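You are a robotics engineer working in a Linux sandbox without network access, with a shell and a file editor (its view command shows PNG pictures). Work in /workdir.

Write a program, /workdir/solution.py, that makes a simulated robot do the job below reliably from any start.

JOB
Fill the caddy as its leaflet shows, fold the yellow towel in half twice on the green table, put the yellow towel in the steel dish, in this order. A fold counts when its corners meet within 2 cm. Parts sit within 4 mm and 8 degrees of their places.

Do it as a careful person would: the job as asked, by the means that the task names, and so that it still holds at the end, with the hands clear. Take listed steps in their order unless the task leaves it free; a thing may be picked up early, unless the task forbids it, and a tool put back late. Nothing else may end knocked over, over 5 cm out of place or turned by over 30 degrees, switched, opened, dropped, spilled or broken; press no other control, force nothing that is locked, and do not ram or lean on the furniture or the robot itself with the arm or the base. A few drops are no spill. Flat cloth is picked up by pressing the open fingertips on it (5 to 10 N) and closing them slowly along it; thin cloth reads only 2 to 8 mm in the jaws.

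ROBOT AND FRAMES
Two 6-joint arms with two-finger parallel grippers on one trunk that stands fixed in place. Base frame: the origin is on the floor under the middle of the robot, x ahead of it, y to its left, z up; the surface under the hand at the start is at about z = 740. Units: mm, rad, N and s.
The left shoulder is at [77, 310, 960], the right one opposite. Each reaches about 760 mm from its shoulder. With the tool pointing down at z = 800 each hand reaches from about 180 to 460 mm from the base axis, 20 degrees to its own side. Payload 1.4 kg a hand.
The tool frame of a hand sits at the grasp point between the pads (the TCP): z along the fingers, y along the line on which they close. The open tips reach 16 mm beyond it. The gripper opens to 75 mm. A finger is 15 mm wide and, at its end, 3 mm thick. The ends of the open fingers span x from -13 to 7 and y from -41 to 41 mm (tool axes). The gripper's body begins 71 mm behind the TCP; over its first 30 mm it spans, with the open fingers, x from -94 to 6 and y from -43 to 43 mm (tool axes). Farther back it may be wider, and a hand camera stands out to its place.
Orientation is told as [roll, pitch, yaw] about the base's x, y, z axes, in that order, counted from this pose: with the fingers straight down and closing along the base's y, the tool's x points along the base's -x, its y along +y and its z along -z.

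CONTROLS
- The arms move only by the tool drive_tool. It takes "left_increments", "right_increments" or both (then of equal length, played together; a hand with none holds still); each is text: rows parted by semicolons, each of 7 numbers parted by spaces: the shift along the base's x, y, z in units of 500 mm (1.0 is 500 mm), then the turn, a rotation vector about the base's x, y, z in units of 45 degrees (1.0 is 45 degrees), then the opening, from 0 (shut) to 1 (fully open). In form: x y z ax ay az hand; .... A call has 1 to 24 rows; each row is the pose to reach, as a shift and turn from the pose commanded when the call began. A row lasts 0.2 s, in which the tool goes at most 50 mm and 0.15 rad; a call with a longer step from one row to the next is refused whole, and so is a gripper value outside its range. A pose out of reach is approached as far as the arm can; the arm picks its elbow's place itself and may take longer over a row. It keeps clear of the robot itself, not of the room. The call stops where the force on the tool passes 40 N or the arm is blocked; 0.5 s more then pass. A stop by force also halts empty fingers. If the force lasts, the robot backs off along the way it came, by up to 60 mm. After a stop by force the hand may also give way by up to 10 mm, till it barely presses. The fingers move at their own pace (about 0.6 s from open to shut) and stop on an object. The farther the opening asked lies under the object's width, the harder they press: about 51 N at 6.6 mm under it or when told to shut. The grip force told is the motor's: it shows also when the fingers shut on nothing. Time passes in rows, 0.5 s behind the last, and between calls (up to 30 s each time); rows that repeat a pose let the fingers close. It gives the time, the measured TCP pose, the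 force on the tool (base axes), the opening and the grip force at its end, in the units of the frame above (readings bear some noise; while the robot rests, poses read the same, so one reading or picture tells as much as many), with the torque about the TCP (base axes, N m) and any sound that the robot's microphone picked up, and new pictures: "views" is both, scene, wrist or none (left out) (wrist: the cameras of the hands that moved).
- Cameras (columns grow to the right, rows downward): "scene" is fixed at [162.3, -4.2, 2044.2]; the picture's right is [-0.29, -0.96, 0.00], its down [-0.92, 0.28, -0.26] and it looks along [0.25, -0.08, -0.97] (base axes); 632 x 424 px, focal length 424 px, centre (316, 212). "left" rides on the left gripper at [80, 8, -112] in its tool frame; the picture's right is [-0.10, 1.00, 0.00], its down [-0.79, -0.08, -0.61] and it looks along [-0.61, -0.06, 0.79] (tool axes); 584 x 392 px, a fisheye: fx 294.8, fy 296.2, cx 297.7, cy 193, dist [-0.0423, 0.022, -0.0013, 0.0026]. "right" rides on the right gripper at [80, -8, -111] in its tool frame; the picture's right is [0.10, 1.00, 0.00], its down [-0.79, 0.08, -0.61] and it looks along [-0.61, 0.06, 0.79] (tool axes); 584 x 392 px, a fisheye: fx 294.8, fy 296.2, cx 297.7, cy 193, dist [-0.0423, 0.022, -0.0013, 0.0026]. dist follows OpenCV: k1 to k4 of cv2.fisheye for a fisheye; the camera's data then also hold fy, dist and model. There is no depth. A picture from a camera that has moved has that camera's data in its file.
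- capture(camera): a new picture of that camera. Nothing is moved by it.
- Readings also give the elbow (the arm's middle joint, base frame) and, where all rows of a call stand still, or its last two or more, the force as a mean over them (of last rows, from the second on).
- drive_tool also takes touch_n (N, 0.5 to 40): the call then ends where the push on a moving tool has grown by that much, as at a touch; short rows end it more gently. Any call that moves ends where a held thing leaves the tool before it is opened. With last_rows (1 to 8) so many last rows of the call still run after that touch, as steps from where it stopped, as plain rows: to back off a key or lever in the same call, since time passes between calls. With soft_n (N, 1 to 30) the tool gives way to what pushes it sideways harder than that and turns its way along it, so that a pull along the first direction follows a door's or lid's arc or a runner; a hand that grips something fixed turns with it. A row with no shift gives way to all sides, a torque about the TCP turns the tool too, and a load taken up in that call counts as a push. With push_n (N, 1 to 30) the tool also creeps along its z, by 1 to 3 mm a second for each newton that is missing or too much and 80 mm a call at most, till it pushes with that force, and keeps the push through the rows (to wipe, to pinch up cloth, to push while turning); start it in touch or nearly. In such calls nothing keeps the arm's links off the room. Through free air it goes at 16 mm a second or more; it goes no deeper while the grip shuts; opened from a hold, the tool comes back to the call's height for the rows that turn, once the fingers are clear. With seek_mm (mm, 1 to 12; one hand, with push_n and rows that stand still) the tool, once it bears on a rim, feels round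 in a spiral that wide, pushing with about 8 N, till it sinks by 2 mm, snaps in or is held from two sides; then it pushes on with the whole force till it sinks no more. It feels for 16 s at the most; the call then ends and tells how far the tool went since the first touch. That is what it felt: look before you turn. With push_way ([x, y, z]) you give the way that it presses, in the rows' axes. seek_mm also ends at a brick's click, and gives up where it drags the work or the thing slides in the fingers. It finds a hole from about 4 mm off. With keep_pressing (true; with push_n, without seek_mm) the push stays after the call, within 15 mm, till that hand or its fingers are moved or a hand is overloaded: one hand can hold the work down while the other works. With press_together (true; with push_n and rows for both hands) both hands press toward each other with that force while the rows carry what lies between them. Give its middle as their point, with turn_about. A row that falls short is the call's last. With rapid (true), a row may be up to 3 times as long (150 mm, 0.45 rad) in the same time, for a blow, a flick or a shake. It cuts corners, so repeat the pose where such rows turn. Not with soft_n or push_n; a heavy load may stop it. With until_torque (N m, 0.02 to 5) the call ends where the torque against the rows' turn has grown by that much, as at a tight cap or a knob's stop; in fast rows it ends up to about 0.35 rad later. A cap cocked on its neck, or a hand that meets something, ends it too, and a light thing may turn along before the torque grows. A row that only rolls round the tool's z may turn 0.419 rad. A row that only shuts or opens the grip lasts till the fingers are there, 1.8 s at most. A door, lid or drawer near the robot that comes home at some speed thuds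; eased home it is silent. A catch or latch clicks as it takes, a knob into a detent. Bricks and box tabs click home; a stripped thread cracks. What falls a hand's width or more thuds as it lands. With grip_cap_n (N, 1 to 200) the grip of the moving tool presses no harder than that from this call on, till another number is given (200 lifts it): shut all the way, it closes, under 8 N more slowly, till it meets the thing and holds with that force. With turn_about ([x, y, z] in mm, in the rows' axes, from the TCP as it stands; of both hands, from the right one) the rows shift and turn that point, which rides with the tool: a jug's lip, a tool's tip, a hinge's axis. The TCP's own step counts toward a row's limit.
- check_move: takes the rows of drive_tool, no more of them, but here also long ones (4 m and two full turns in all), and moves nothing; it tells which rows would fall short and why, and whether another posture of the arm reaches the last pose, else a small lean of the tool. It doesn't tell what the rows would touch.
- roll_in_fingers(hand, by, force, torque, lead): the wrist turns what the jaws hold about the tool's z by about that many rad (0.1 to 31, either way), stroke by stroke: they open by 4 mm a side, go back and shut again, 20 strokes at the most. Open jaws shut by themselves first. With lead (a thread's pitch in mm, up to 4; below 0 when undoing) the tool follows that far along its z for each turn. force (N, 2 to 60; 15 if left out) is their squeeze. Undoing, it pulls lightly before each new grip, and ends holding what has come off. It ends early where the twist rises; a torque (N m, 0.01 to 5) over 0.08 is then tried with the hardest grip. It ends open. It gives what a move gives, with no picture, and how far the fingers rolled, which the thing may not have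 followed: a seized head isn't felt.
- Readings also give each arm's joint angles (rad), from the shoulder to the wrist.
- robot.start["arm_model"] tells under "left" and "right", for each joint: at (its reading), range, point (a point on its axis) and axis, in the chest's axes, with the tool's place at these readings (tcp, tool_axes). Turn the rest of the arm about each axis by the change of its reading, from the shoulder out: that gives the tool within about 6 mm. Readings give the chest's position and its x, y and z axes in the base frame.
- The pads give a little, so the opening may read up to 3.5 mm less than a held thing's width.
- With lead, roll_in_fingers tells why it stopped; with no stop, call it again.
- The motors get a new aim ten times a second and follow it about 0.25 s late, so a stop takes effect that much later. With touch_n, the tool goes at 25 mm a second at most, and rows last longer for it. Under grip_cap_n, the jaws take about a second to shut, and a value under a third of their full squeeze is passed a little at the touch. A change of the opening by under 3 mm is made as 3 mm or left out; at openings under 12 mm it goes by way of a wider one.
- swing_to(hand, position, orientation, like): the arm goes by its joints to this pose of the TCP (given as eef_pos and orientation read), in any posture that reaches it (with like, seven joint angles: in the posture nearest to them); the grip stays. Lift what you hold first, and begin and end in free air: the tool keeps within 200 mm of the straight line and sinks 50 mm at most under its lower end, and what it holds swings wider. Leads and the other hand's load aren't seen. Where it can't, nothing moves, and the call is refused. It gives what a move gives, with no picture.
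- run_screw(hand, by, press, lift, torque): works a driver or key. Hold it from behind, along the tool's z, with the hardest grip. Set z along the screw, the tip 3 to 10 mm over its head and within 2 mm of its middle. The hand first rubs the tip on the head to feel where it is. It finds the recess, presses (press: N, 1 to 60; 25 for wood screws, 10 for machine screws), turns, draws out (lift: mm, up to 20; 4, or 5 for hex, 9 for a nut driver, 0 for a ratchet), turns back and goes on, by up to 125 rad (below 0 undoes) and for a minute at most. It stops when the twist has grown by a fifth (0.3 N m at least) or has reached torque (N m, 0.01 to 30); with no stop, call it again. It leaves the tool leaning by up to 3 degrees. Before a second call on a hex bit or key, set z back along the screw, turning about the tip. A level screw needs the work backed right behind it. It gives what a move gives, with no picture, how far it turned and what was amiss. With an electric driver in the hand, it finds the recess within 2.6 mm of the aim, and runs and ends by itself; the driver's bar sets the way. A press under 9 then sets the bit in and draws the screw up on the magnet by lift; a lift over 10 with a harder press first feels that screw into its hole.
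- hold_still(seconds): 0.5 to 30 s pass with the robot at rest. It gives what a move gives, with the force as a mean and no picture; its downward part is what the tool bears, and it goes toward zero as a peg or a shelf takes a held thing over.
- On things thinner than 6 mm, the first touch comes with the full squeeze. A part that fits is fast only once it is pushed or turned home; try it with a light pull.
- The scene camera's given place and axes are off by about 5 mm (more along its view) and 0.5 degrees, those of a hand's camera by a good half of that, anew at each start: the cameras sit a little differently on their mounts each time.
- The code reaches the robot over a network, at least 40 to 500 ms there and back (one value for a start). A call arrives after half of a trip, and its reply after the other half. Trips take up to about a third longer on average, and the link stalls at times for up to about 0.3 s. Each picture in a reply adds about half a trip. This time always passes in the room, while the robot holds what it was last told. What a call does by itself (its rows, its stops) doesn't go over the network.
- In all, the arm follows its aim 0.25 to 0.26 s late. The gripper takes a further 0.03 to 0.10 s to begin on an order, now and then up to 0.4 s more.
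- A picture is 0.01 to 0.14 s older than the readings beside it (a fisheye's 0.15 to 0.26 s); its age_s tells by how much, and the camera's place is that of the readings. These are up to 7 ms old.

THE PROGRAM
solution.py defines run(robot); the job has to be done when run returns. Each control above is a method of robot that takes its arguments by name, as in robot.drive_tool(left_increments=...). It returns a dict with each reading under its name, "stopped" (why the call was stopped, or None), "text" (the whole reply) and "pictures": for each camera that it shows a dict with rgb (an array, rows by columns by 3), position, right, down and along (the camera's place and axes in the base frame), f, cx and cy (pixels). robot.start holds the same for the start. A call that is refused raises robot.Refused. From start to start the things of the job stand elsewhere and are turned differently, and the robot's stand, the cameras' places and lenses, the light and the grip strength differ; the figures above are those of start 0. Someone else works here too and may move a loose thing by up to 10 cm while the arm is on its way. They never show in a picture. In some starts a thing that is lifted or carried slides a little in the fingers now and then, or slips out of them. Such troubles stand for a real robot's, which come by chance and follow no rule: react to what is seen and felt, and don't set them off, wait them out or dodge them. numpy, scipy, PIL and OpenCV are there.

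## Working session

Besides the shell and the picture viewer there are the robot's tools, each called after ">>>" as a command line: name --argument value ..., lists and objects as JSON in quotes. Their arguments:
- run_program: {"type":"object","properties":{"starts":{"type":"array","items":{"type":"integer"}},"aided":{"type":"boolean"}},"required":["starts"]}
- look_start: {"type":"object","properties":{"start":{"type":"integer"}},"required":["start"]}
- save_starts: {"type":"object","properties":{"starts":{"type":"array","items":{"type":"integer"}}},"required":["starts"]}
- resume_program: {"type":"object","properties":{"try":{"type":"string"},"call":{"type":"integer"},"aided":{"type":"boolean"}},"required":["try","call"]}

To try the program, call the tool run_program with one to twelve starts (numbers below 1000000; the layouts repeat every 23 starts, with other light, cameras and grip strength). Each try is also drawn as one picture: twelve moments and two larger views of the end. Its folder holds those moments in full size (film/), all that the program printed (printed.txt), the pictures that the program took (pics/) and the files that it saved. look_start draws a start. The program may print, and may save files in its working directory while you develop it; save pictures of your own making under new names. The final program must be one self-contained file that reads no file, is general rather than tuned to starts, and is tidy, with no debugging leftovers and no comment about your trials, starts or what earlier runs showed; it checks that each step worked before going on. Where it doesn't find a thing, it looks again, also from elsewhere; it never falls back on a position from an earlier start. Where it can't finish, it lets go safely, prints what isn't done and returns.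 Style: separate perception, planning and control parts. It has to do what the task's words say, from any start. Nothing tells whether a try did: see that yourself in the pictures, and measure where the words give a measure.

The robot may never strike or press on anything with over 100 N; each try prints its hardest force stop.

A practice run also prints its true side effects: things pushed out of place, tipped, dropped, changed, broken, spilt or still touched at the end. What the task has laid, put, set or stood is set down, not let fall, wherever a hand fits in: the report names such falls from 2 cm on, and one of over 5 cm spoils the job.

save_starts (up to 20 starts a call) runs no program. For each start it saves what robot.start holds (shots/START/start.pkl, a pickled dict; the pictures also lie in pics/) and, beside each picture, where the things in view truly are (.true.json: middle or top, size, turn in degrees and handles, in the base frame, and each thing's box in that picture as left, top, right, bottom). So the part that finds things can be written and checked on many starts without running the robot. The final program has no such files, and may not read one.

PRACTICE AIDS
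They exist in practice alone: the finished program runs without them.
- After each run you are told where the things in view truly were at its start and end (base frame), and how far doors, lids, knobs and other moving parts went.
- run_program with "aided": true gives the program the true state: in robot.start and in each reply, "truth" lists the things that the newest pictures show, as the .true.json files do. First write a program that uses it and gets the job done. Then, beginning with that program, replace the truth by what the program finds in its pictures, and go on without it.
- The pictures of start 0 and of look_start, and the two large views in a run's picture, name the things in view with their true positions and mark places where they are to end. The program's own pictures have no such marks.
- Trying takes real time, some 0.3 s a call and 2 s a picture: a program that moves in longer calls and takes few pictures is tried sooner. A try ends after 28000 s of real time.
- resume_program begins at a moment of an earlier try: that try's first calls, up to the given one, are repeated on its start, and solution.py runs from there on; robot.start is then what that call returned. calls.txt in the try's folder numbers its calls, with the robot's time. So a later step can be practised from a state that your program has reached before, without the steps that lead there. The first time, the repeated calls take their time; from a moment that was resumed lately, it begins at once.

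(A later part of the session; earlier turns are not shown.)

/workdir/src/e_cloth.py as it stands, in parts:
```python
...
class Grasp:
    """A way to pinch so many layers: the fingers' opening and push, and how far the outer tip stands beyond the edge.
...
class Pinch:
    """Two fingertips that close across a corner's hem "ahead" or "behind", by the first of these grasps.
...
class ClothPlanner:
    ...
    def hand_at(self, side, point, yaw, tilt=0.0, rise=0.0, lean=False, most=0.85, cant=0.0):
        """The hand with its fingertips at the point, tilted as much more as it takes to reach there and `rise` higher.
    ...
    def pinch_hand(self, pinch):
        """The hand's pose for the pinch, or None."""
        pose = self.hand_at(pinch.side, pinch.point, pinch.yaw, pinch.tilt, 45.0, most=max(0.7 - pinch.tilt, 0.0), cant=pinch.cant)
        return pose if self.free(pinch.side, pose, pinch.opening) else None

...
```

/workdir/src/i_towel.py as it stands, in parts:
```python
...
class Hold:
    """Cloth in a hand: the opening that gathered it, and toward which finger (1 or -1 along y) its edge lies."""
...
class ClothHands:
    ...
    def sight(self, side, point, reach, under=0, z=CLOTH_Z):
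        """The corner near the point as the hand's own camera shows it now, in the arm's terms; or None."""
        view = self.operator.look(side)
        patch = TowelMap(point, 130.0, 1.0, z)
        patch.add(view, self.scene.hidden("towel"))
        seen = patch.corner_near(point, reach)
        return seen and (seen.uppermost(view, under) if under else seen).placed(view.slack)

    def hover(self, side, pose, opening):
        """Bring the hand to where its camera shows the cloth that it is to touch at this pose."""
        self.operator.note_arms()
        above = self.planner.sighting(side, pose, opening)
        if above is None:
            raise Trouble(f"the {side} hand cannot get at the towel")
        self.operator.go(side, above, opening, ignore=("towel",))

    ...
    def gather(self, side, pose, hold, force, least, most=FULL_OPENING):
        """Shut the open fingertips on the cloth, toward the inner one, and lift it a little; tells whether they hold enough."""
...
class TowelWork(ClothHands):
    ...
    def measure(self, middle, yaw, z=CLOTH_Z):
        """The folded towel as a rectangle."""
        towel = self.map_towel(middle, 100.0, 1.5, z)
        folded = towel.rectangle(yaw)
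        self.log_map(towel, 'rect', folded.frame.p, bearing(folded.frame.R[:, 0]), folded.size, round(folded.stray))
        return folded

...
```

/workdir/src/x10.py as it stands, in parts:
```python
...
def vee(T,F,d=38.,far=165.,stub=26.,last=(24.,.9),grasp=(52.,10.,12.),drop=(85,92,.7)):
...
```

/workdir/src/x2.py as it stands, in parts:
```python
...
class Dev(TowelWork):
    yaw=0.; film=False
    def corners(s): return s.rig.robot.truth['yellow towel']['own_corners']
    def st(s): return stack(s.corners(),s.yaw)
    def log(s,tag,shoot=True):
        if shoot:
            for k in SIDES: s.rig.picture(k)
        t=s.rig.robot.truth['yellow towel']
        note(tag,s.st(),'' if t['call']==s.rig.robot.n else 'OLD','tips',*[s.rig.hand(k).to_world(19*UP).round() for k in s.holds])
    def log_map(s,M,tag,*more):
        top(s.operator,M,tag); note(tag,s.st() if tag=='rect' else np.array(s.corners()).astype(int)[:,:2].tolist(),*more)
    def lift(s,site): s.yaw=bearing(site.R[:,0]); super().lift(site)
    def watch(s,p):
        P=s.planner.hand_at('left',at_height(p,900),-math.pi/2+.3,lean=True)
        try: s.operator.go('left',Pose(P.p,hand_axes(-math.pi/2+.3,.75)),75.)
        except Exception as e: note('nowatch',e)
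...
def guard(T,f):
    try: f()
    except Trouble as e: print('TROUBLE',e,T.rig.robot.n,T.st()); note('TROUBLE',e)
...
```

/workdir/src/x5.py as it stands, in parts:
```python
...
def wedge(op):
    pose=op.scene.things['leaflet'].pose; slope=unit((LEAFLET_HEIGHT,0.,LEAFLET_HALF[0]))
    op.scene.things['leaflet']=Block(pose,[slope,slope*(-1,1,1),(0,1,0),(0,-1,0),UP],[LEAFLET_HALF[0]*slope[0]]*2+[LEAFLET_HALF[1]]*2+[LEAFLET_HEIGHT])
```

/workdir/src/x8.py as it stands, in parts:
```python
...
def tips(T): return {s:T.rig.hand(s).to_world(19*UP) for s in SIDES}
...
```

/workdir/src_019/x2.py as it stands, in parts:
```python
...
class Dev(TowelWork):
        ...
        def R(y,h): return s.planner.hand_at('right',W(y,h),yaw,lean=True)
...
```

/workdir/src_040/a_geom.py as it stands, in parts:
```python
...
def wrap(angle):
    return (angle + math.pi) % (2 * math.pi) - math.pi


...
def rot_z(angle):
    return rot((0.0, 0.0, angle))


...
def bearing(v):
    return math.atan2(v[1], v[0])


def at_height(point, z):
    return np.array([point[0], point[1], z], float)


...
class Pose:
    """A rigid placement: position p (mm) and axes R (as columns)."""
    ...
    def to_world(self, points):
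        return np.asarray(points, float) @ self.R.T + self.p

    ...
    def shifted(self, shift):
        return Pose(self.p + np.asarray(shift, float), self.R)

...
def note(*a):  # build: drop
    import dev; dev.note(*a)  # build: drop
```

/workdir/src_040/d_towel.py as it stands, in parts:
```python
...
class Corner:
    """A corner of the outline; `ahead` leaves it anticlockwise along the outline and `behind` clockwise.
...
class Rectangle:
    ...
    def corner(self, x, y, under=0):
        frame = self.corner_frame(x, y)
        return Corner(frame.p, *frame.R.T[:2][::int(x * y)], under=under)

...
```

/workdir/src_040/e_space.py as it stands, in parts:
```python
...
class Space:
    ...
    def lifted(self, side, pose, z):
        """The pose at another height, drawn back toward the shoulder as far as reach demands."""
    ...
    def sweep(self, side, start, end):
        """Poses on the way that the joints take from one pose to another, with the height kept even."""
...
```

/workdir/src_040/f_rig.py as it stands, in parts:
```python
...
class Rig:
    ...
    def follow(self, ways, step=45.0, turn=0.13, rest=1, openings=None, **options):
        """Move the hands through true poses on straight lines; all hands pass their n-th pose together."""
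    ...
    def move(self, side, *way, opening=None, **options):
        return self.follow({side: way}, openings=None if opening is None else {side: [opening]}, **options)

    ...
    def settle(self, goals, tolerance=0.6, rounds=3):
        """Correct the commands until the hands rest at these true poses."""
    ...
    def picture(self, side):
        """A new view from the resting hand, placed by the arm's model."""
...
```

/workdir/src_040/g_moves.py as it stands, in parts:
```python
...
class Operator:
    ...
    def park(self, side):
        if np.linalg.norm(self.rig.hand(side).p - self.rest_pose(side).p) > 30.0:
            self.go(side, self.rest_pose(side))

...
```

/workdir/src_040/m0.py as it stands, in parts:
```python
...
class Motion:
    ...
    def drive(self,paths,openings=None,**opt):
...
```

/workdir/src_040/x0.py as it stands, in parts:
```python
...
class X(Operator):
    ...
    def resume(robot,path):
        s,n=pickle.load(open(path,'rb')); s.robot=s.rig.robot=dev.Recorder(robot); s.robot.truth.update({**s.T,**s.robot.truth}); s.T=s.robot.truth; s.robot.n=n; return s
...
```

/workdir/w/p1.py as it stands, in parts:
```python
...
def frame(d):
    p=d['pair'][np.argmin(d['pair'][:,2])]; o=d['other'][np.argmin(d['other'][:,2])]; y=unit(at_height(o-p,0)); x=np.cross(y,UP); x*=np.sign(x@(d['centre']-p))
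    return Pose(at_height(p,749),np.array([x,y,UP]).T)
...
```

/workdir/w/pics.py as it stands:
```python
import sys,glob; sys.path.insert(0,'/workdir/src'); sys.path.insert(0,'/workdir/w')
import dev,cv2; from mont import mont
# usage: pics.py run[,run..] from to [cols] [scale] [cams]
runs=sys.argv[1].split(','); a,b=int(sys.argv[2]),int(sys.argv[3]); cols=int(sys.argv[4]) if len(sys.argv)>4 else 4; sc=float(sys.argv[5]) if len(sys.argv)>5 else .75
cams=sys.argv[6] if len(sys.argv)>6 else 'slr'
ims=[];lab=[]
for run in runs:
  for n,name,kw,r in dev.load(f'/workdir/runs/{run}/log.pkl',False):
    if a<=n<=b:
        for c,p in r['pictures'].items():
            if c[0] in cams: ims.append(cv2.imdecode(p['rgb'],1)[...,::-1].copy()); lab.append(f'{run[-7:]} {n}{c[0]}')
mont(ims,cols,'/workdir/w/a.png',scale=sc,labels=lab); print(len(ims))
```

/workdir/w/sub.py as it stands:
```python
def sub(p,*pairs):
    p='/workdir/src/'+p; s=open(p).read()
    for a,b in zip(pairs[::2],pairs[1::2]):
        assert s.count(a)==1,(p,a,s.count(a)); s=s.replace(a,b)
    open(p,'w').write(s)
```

>>> resume_program --try "022_start54" --call 333 --aided true

```text
start 54: the program ran to its end; ended at 642 s after 50 calls; force stops 0; side effects: none; picture: runs/057_start54/film.png
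truly, at the start (base frame, mm): wooden caddy middle [250.0, 231.0, 752.0], turned -95.0 degrees; lather bowl middle [384.0, 204.0, 761.0], turned -94.0 degrees; lather brush middle [252.0, 383.0, 785.0], turned -72.0 degrees; wax stick middle [560.0, 437.0, 768.0], turned -12.0 degrees; aftershave flask middle [431.0, 91.0, 785.0], turned -108.0 degrees; talc shaker middle [447.0, 218.0, 777.0], turned -97.0 degrees; beard oil middle [537.0, 152.0, 772.0], turned -37.0 degrees; soap cake middle [513.0, 29.0, 753.0], turned 155.0 degrees; bowl lid middle [487.0, 307.0, 753.0], turned 87.0 degrees; yellow towel middle [402.0, -67.0, 758.0], its own corners [[403.0, 20.0, 743.0], [307.0, -121.0, 749.0], [417.0, -231.0, 743.0], [489.0, -41.0, 743.0]], 35% lying open; green table top [510.0, -100.0, 740.0], turned -90.0 degrees; steel dish top [345.0, -485.0, 744.0], turned -90.0 degrees; caddy leaflet middle [725.0, 228.0, 873.0], turned -95.0 degrees; steel dish middle [345.0, -485.0, 755.0], turned -90.0 degrees
truly, at the end (base frame, mm): wooden caddy middle [280.0, 257.0, 752.0], turned -90.0 degrees; lather bowl middle [267.0, 324.0, 768.0], turned -72.0 degrees; lather brush middle [301.0, 261.0, 792.0], turned -166.0 degrees; wax stick middle [251.0, 262.0, 775.0], turned -70.0 degrees; aftershave flask middle [299.0, 214.0, 792.0], turned -115.0 degrees; talc shaker middle [265.0, 170.0, 784.0], turned -118.0 degrees; beard oil middle [247.0, 217.0, 779.0], turned -90.0 degrees; bowl lid middle [268.0, 323.0, 796.0], turned 91.0 degrees; yellow towel middle [410.0, -123.0, 753.0], its own corners [[322.0, -191.0, 774.0], [331.0, -208.0, 749.0], [324.0, -188.0, 748.0], [310.0, -185.0, 743.0]], 27% lying open; green table top [510.0, -100.0, 740.0], turned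 -90.0 degrees; steel dish middle [345.0, -485.0, 755.0], turned -90.0 degrees
f2 383 four 3210[310,-185,743] [14,-3,5] [21,-23,6] [12,-6,31] max 31
```

```bash
cd /workdir; cut -c1-220 runs/057_start54/dbg.txt; python w/pics.py 057_start54 334 470 5 .6 lr
```

```text
333 start pairs [317,89,743][6,-3,7] [312,-184,743][15,-5,6] OLD tips
336 sight right (array([ 0.8, -2.4,  3.1]), 1.3)
342 pinch right 52.0 12.0 tilt 7.79 width 8.2
345 held pairs [322,73,759][12,-14,36] [309,-176,743][15,-4,6]  tips [347.  57. 759.]
345 tip [ 38.2 253.3  18.8]
349 edge left 0.75 16 [ 0. -0. -0.]
353 width 2.7
356 shut pairs [323,68,765][15,-32,24] [308,-175,743][16,-5,6]  tips [347.  55. 758.] [472.  55. 750.]
356 both 232 0.0
356 both 175 0.0
360 top pairs [325,-7,874][15,-27,26] [308,-176,743][16,-5,6]  tips [349. -20. 867.] [474. -21. 872.]
360 both 120 0.0
360 both 85 0.0
364 near four 3201[308,-177,743] [16,-4,6] [18,74,100] [31,39,113] max 78  tips [ 349. -113.  832.] [ 473. -111.  837.]
369 dropped four 3201[308,-177,743] [16,-4,6] [18,74,100] [31,39,113] max 78  tips [ 349. -113.  832.]
374 laid four 3201[310,-184,743] [15,-3,6] [15,21,34] [28,-16,38] max 39  tips [ 347. -170.  764.]
379 out four 3210[310,-185,743] [14,-3,5] [21,-23,6] [12,-6,31] max 31  tips
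383 rect four 3210[310,-185,743] [14,-3,5] [21,-23,6] [12,-6,31] max 31 [ 403.  -121.6  743. ] 0.08 [200.7 142.4] 10
383 == four 3210[310,-185,743] [14,-3,5] [21,-23,6] [12,-6,31] max 31
383 saved f2
17
```

View /workdir/w/a.png

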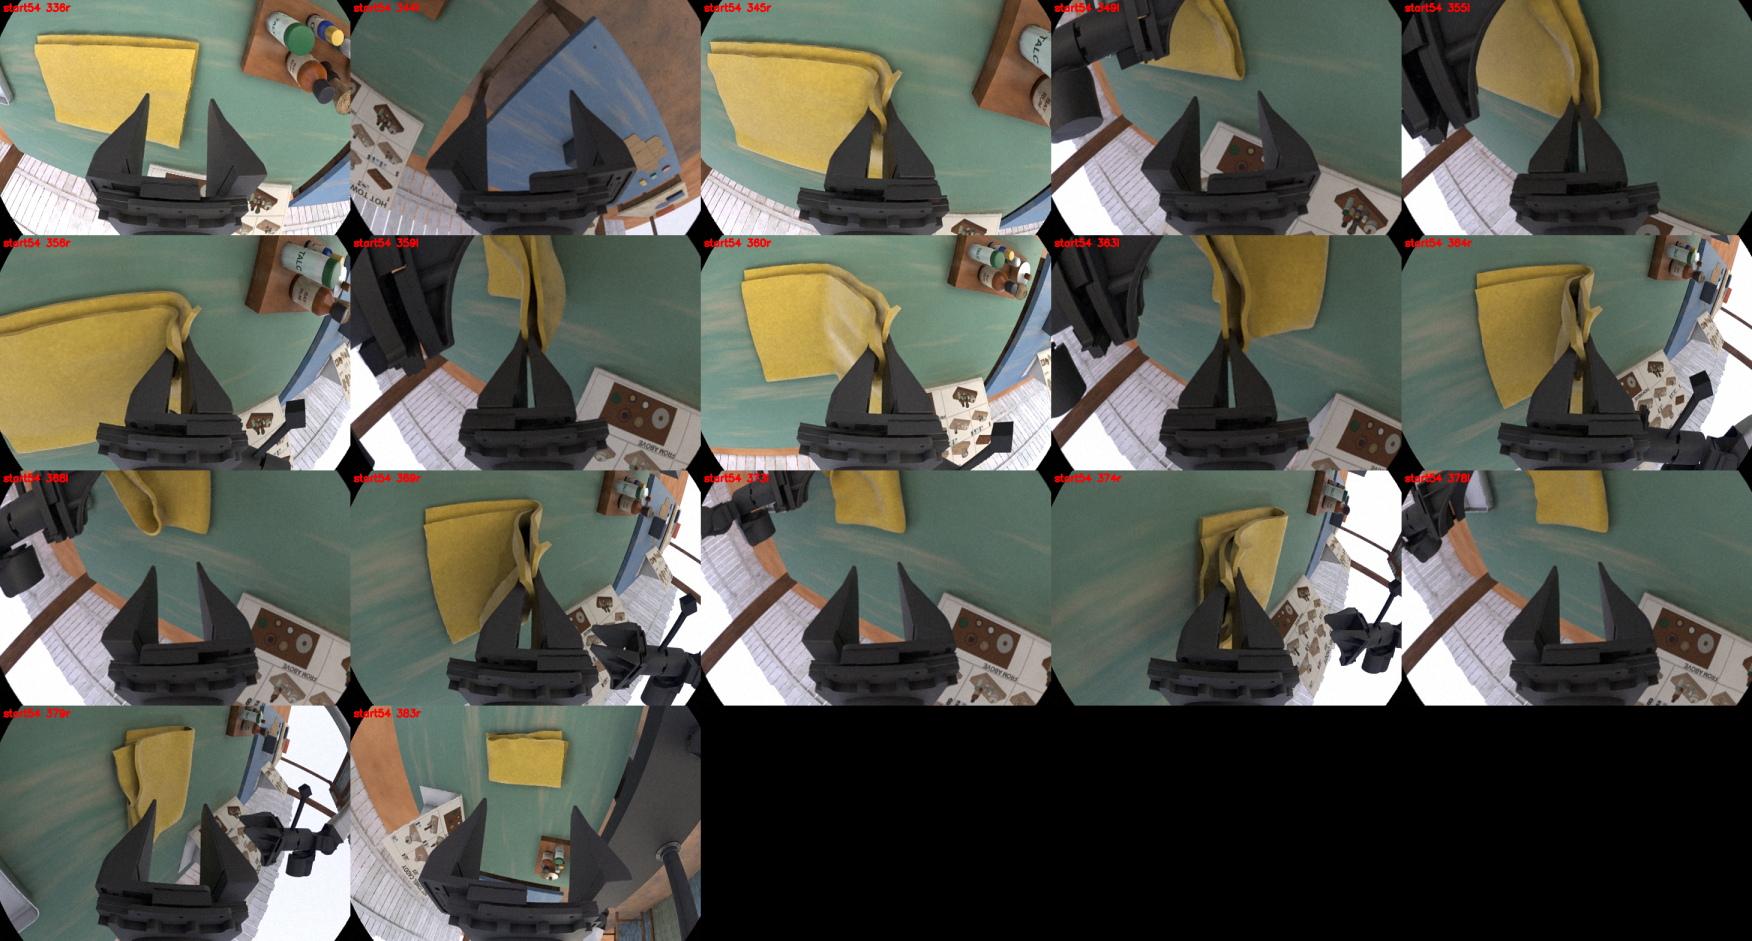

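```bash
cd /workdir; cat >> src/x10.py <<'EOF'
def tap(T,F,x=18.,deep=22.,z=1.5):
    rig,C=T.rig,T.planner; yaw=bearing(F.frame.R[:,0]); c=F.corner(-1,-1); inward=F.frame.R[:,1]
    def hand(c,s,h): return C.hand_at('right',at_height(c.point+x*F.frame.R[:,0]+s*inward,TABLE_Z+h),yaw)
    T.hover('right',hand(c,-15,z),0.); c=T.sight('right',c.point,35.,0,CLOTH_Z+6) or c; note('tap at',c.point)
    rig.move('right',hand(c,-15,12),step=25); rig.settle({'right':hand(c,-15,z)},.7,3); T.log('beside')
    for k in (.5,1.):
        rig.move('right',hand(c,k*deep-3,z),step=4); T.log('pushed'); note('tip',tips(T)['right'])
    rig.move('right',hand(c,-10,z+2),hand(c,-15,50),step=12); T.log('tapped')
def stow3(T,F,grasp=(70.,9.,14.),cant=.8,d=60.):
    op,rig,C=T.operator,T.rig,T.planner; op.park('left'); T.yaw=yaw=bearing(F.frame.R[:,0])
    def pinch(c): return Pinch('right',Corner(c.point,*F.frame.R.T[:2]),'ahead',[Grasp(4,*grasp,d)])
    c=F.corner(-1,-1); T.hover('right',C.pinch_hand(pinch(c)),grasp[0]); c=T.sight('right',c.point,35.,0,CLOTH_Z+6) or c; pose=C.pinch_hand(pinch(c))
    T.gather('right',pose,Hold(grasp[0],-np.sign(pose.R[:,1]@pinch(c).across)),grasp[2],3.); T.log('shut')
    def hand(base,x,s,h,c): return C.hand_at('right',base.to_world((x,s,h)),bearing(base.R[:,0]),cant=c)
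    dish=T.scene.things['dish'].pose; floor=Pose(at_height(dish.p,DISH_FLOOR),rot_z(wrap(2*bearing(dish.R[:,0]))/2)); base=Pose(at_height(c.point,TABLE_Z),F.frame.R); x=d-100
    up=[hand(base,d,*a) for a in ((70,70,.1),(110,135,0.),(125,205,0.))]; way=[hand(floor,x,*a) for a in ((-62,205,0.),(-62,135,-.1),(-45,115,-.35),(-10,85,-.6),(28,50,-cant),(48,20,-cant))]
    rig.move('right',*up,step=18); T.log('lifted'); rig.move('right',*T.space.sweep('right',up[-1],way[0]),step=25,turn=.1,rest=3); T.log('over')
    rig.move('right',*way[1:4],step=14); T.log('half'); rig.move('right',*way[4:],step=14); rig.settle({'right':way[-1]},1.5,1); T.log('laid')
    T.holds={}; away=floor.R[:,1]; n=-math.cos(cant)*away+math.sin(cant)*UP; ws=[14,20,26,32,38,40,40,40]; bs=[0,0,0,3,10,22,38,55]
    rig.drive({'right':[rig.arms['right'].aim.shifted(max(w-22,0)/2*n+b*away+.7*b*UP) for w,b in zip(ws,bs)]},{'right':ws}); T.log('out')
    rig.follow({'right':[T.space.lifted('right',rig.hand('right'),rig.hand('right').p[2]+70)]},step=25)
    F=T.measure(dish.p,T.yaw,750.); print('dish',rig.robot.n,T.st()); note('==',T.st()); return F
EOF
PYTHONPATH=w python - <<'EOF'
from sub import sub
sub('x2.py',"for k in SIDES: s.rig.picture(k)","for k in s.eyes: s.rig.picture(k)","yaw=0.; film=False","yaw=0.; film=False; eyes=('right',)")
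EOF
cat > solution.py <<'EOF'
import sys; sys.path.insert(0,'/workdir/src')
from x10 import *
def run(robot):
    op,F,_=resume(robot,'/workdir/runs/022_start54/state_f1b.pkl'); T=Dev(op); wedge(op)
    def job():
        G=vee(T,F,d=42.,stub=34.,grasp=(48.,10.,11.)); tap(T,G); stow3(T,G)
    guard(T,job)
EOF
```

```text
(no output)
```

>>> resume_program --try "022_start54" --call 333 --aided true

```text
start 54: the program ran to its end; ended at 708 s after 89 calls; force stops 0; side effects: none; picture: runs/058_start54/film.png
truly, at the start (base frame, mm): wooden caddy middle [250.0, 231.0, 752.0], turned -95.0 degrees; lather bowl middle [384.0, 204.0, 761.0], turned -94.0 degrees; lather brush middle [252.0, 383.0, 785.0], turned -72.0 degrees; wax stick middle [560.0, 437.0, 768.0], turned -12.0 degrees; aftershave flask middle [431.0, 91.0, 785.0], turned -108.0 degrees; talc shaker middle [447.0, 218.0, 777.0], turned -97.0 degrees; beard oil middle [537.0, 152.0, 772.0], turned -37.0 degrees; soap cake middle [513.0, 29.0, 753.0], turned 155.0 degrees; bowl lid middle [487.0, 307.0, 753.0], turned 87.0 degrees; yellow towel middle [402.0, -67.0, 758.0], its own corners [[403.0, 20.0, 743.0], [307.0, -121.0, 749.0], [417.0, -231.0, 743.0], [489.0, -41.0, 743.0]], 35% lying open; green table top [510.0, -100.0, 740.0], turned -90.0 degrees; steel dish top [345.0, -485.0, 744.0], turned -90.0 degrees; caddy leaflet middle [725.0, 228.0, 873.0], turned -95.0 degrees; steel dish middle [345.0, -485.0, 755.0], turned -90.0 degrees
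truly, at the end (base frame, mm): wooden caddy middle [280.0, 257.0, 752.0], turned -90.0 degrees; lather bowl middle [267.0, 324.0, 768.0], turned -72.0 degrees; lather brush middle [301.0, 261.0, 792.0], turned -166.0 degrees; wax stick middle [251.0, 262.0, 775.0], turned -70.0 degrees; aftershave flask middle [299.0, 214.0, 792.0], turned -115.0 degrees; talc shaker middle [265.0, 170.0, 784.0], turned -118.0 degrees; beard oil middle [247.0, 217.0, 779.0], turned -90.0 degrees; bowl lid middle [268.0, 323.0, 796.0], turned 91.0 degrees; yellow towel middle [330.0, -462.0, 762.0], its own corners [[246.0, -384.0, 747.0], [245.0, -384.0, 753.0], [256.0, -401.0, 776.0], [249.0, -439.0, 787.0]], 27% lying open; green table top [510.0, -100.0, 740.0], turned -90.0 degrees; steel dish top [345.0, -485.0, 744.0], turned -90.0 degrees; steel dish middle [345.0, -485.0, 755.0], turned -90.0 degrees
f2 375 four 3210[312,-186,743] [14,-4,5] [12,-13,13] [1,4,23] max 20
dish 422 four 0123[246,-384,747] [-1,0,6] [9,-17,29] [0,-55,40] max 55
```

```bash
cd /workdir; cut -c1-220 runs/058_start54/dbg.txt; python w/pics.py 058_start54 362 470 5 .6 r
```

```text
333 start pairs [317,89,743][6,-3,7] [312,-184,743][15,-5,6] OLD tips
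336 sight right (array([ 0.1, -1.7,  3.2]), 1.4)
342 pinch right 48.0 11.0 tilt 9.7 width 7.4
344 held pairs [326,77,758][12,-11,38] [308,-174,743][16,-5,6]  tips [353.  59. 760.]
344 tip [ 44.  255.4  20. ]
348 edge left 0.35 16 [-0.  0.  0.]
352 width 2.6
354 shut pairs [324,71,766][18,-30,26] [309,-174,743][15,-5,6]  tips [352.  58. 758.] [474.  55. 752.]
354 both 232 0.1
354 both 175 0.1
357 top pairs [324,-8,870][18,-25,29] [308,-175,743][16,-5,6]  tips [352. -21. 865.] [473. -20. 868.]
357 both 120 0.05
357 both 85 0.0
360 near four 3201[308,-175,743] [16,-5,6] [18,74,99] [36,38,115] max 79  tips [ 353. -113.  832.] [ 474. -110.  836.]
364 dropped four 3201[309,-176,743] [15,-4,6] [17,75,99] [34,39,114] max 79  tips [ 353. -113.  832.]
367 laid four 3201[312,-184,743] [16,-3,6] [13,32,33] [30,-7,40] max 43  tips [ 351. -162.  763.]
371 out four 3210[312,-186,743] [14,-4,5] [12,-13,13] [1,4,23] max 20  tips
375 rect four 3210[312,-186,743] [14,-4,5] [12,-13,13] [1,4,23] max 20 [ 403.2 -117.8  743. ] 0.05 [202.4 146.1] 3
375 == four 3210[312,-186,743] [14,-4,5] [12,-13,13] [1,4,23] max 20
375 saved f2
378 tap at [ 303.4 -190.3  749. ]
382 beside four 3120[312,-185,743] [11,-10,1] [14,-3,3] [2,2,25] max 15  tips
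385 pushed four 3120[312,-163,743] [11,-10,2] [14,-4,4] [1,-4,26] max 15  tips
385 tip [ 321.8 -182.3  742. ]
388 pushed four 1320[322,-162,745] [-10,10,0] [3,7,2] [-11,6,24] max 14  tips
388 tip [ 320.5 -171.3  741.8]
391 tapped four 3210[311,-176,743] [13,-1,5] [9,-12,9] [-4,7,19] max 23  tips
400 pinch right 70.0 14.0 tilt 10.81 width 9.4
402 shut four 3210[338,-179,754] [2,2,18] [0,-2,23] [-25,45,52] max 53  tips [ 371. -144.  762.]
405 lifted four 3210[347,-103,938] [-7,9,17] [-11,7,23] [-35,73,36] max 81  tips [368. -61. 942.]
409 over four 3210[279,-587,943] [-6,10,18] [-11,8,24] [-29,78,37] max 83  tips [ 300. -548.  945.]
412 half four 0321[252,-439,827] [6,-82,14] [16,-73,32] [10,-72,38] max 83  tips [ 300. -496.  826.]
415 laid four 0321[266,-383,747] [5,-67,54] [1,-50,55] [-10,-45,58] max 67  tips [ 302. -440.  764.]
418 out four 0123[246,-384,747] [-1,0,6] [9,-17,29] [0,-55,40] max 55  tips
422 rect four 0123[246,-384,747] [-1,0,6] [9,-17,29] [0,-55,40] max 55 [ 324.3 -460.4  750. ] -0.05 [183.7 155.5] 11
422 == four 0123[246,-384,747] [-1,0,6] [9,-17,29] [0,-55,40] max 55
17
```

View /workdir/w/a.png

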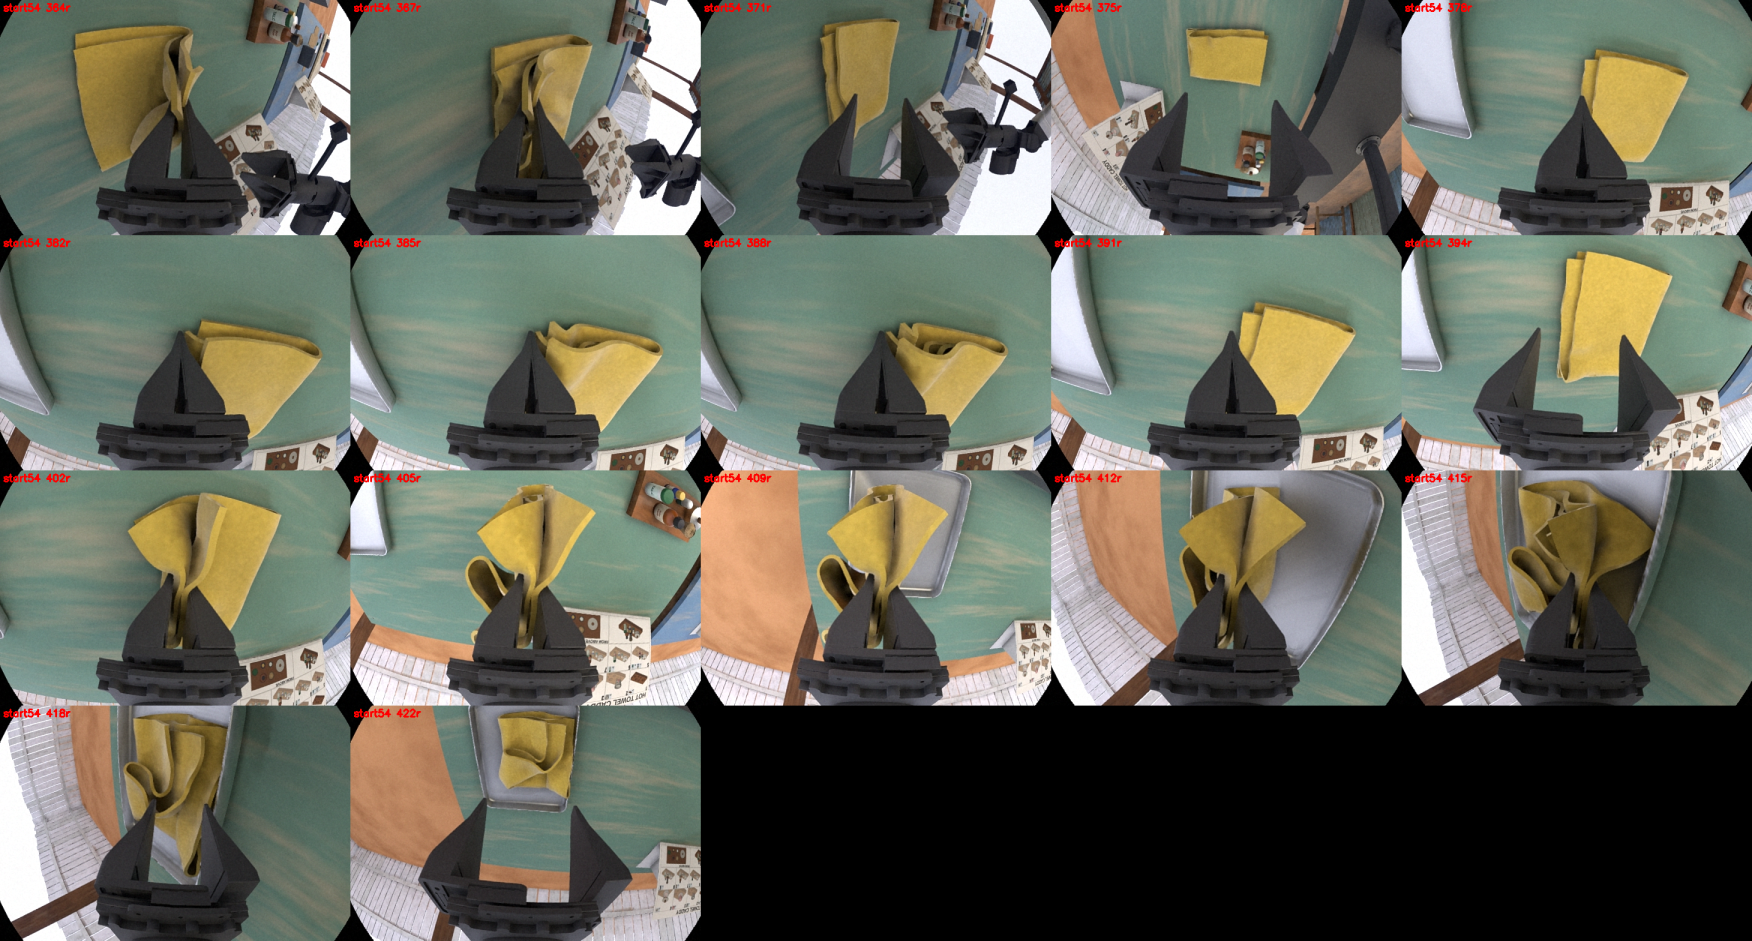

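```bash
cd /workdir; grep -l "pinched" runs/0[34]*/dbg.txt | tr '\n' ' '; tail -12 runs/043_*/dbg.txt | cut -c1-200
```

```text
runs/043_start54/dbg.txt runs/044_start54/dbg.txt runs/045_start54/dbg.txt runs/046_start54/dbg.txt runs/049_start54/dbg.txt 459 left four 1320[540,-249,743] [-50,14,0] [-56,18,5] [-43,-11,14] max 59  tips
463 rect four 1320[540,-249,743] [-50,14,0] [-56,18,5] [-43,-11,14] max 59 [ 489.  -127.2  743. ] -0.39 [175.9 203.9] 12
463 saved f2
470 dish [ 340.2 -491.5  755. ] [ 337.9 -487.8  755. ]
478 pinch right 70.0 14.0 tilt 10.83 width 11.2
481 pinched four 1320[509,-235,749] [-24,35,4] [-26,41,30] [-9,35,34] max 49  tips [ 468. -178.  761.]
485 lifted four 1320[475,-205,966] [-24,37,3] [-25,43,28] [-8,37,33] max 49  tips [ 434. -145.  978.]
489 over four 1320[413,-523,963] [29,22,8] [35,27,32] [37,10,40] max 45  tips [ 451. -490.  976.]
493 laid four 1320[254,-525,777] [23,26,6] [35,31,28] [37,12,36] max 46  tips [ 289. -486.  787.]
500 pressed four 1320[237,-528,751] [18,30,7] [31,34,29] [33,16,37] max 47  tips
504 opened four 1302[227,-563,747] [-3,55,0] [-23,40,4] [0,61,5] max 61  tips
511 rect four 1302[227,-563,747] [-52,17,0] [-47,-7,3] [-56,22,5] max 60 [ 322.1 -487.7  750. ] -1.72 [173.8 201. ] 9
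```

```bash
cd /workdir; python w/pics.py 043_start54 471 512 4 .6 r
```

```text
9
```

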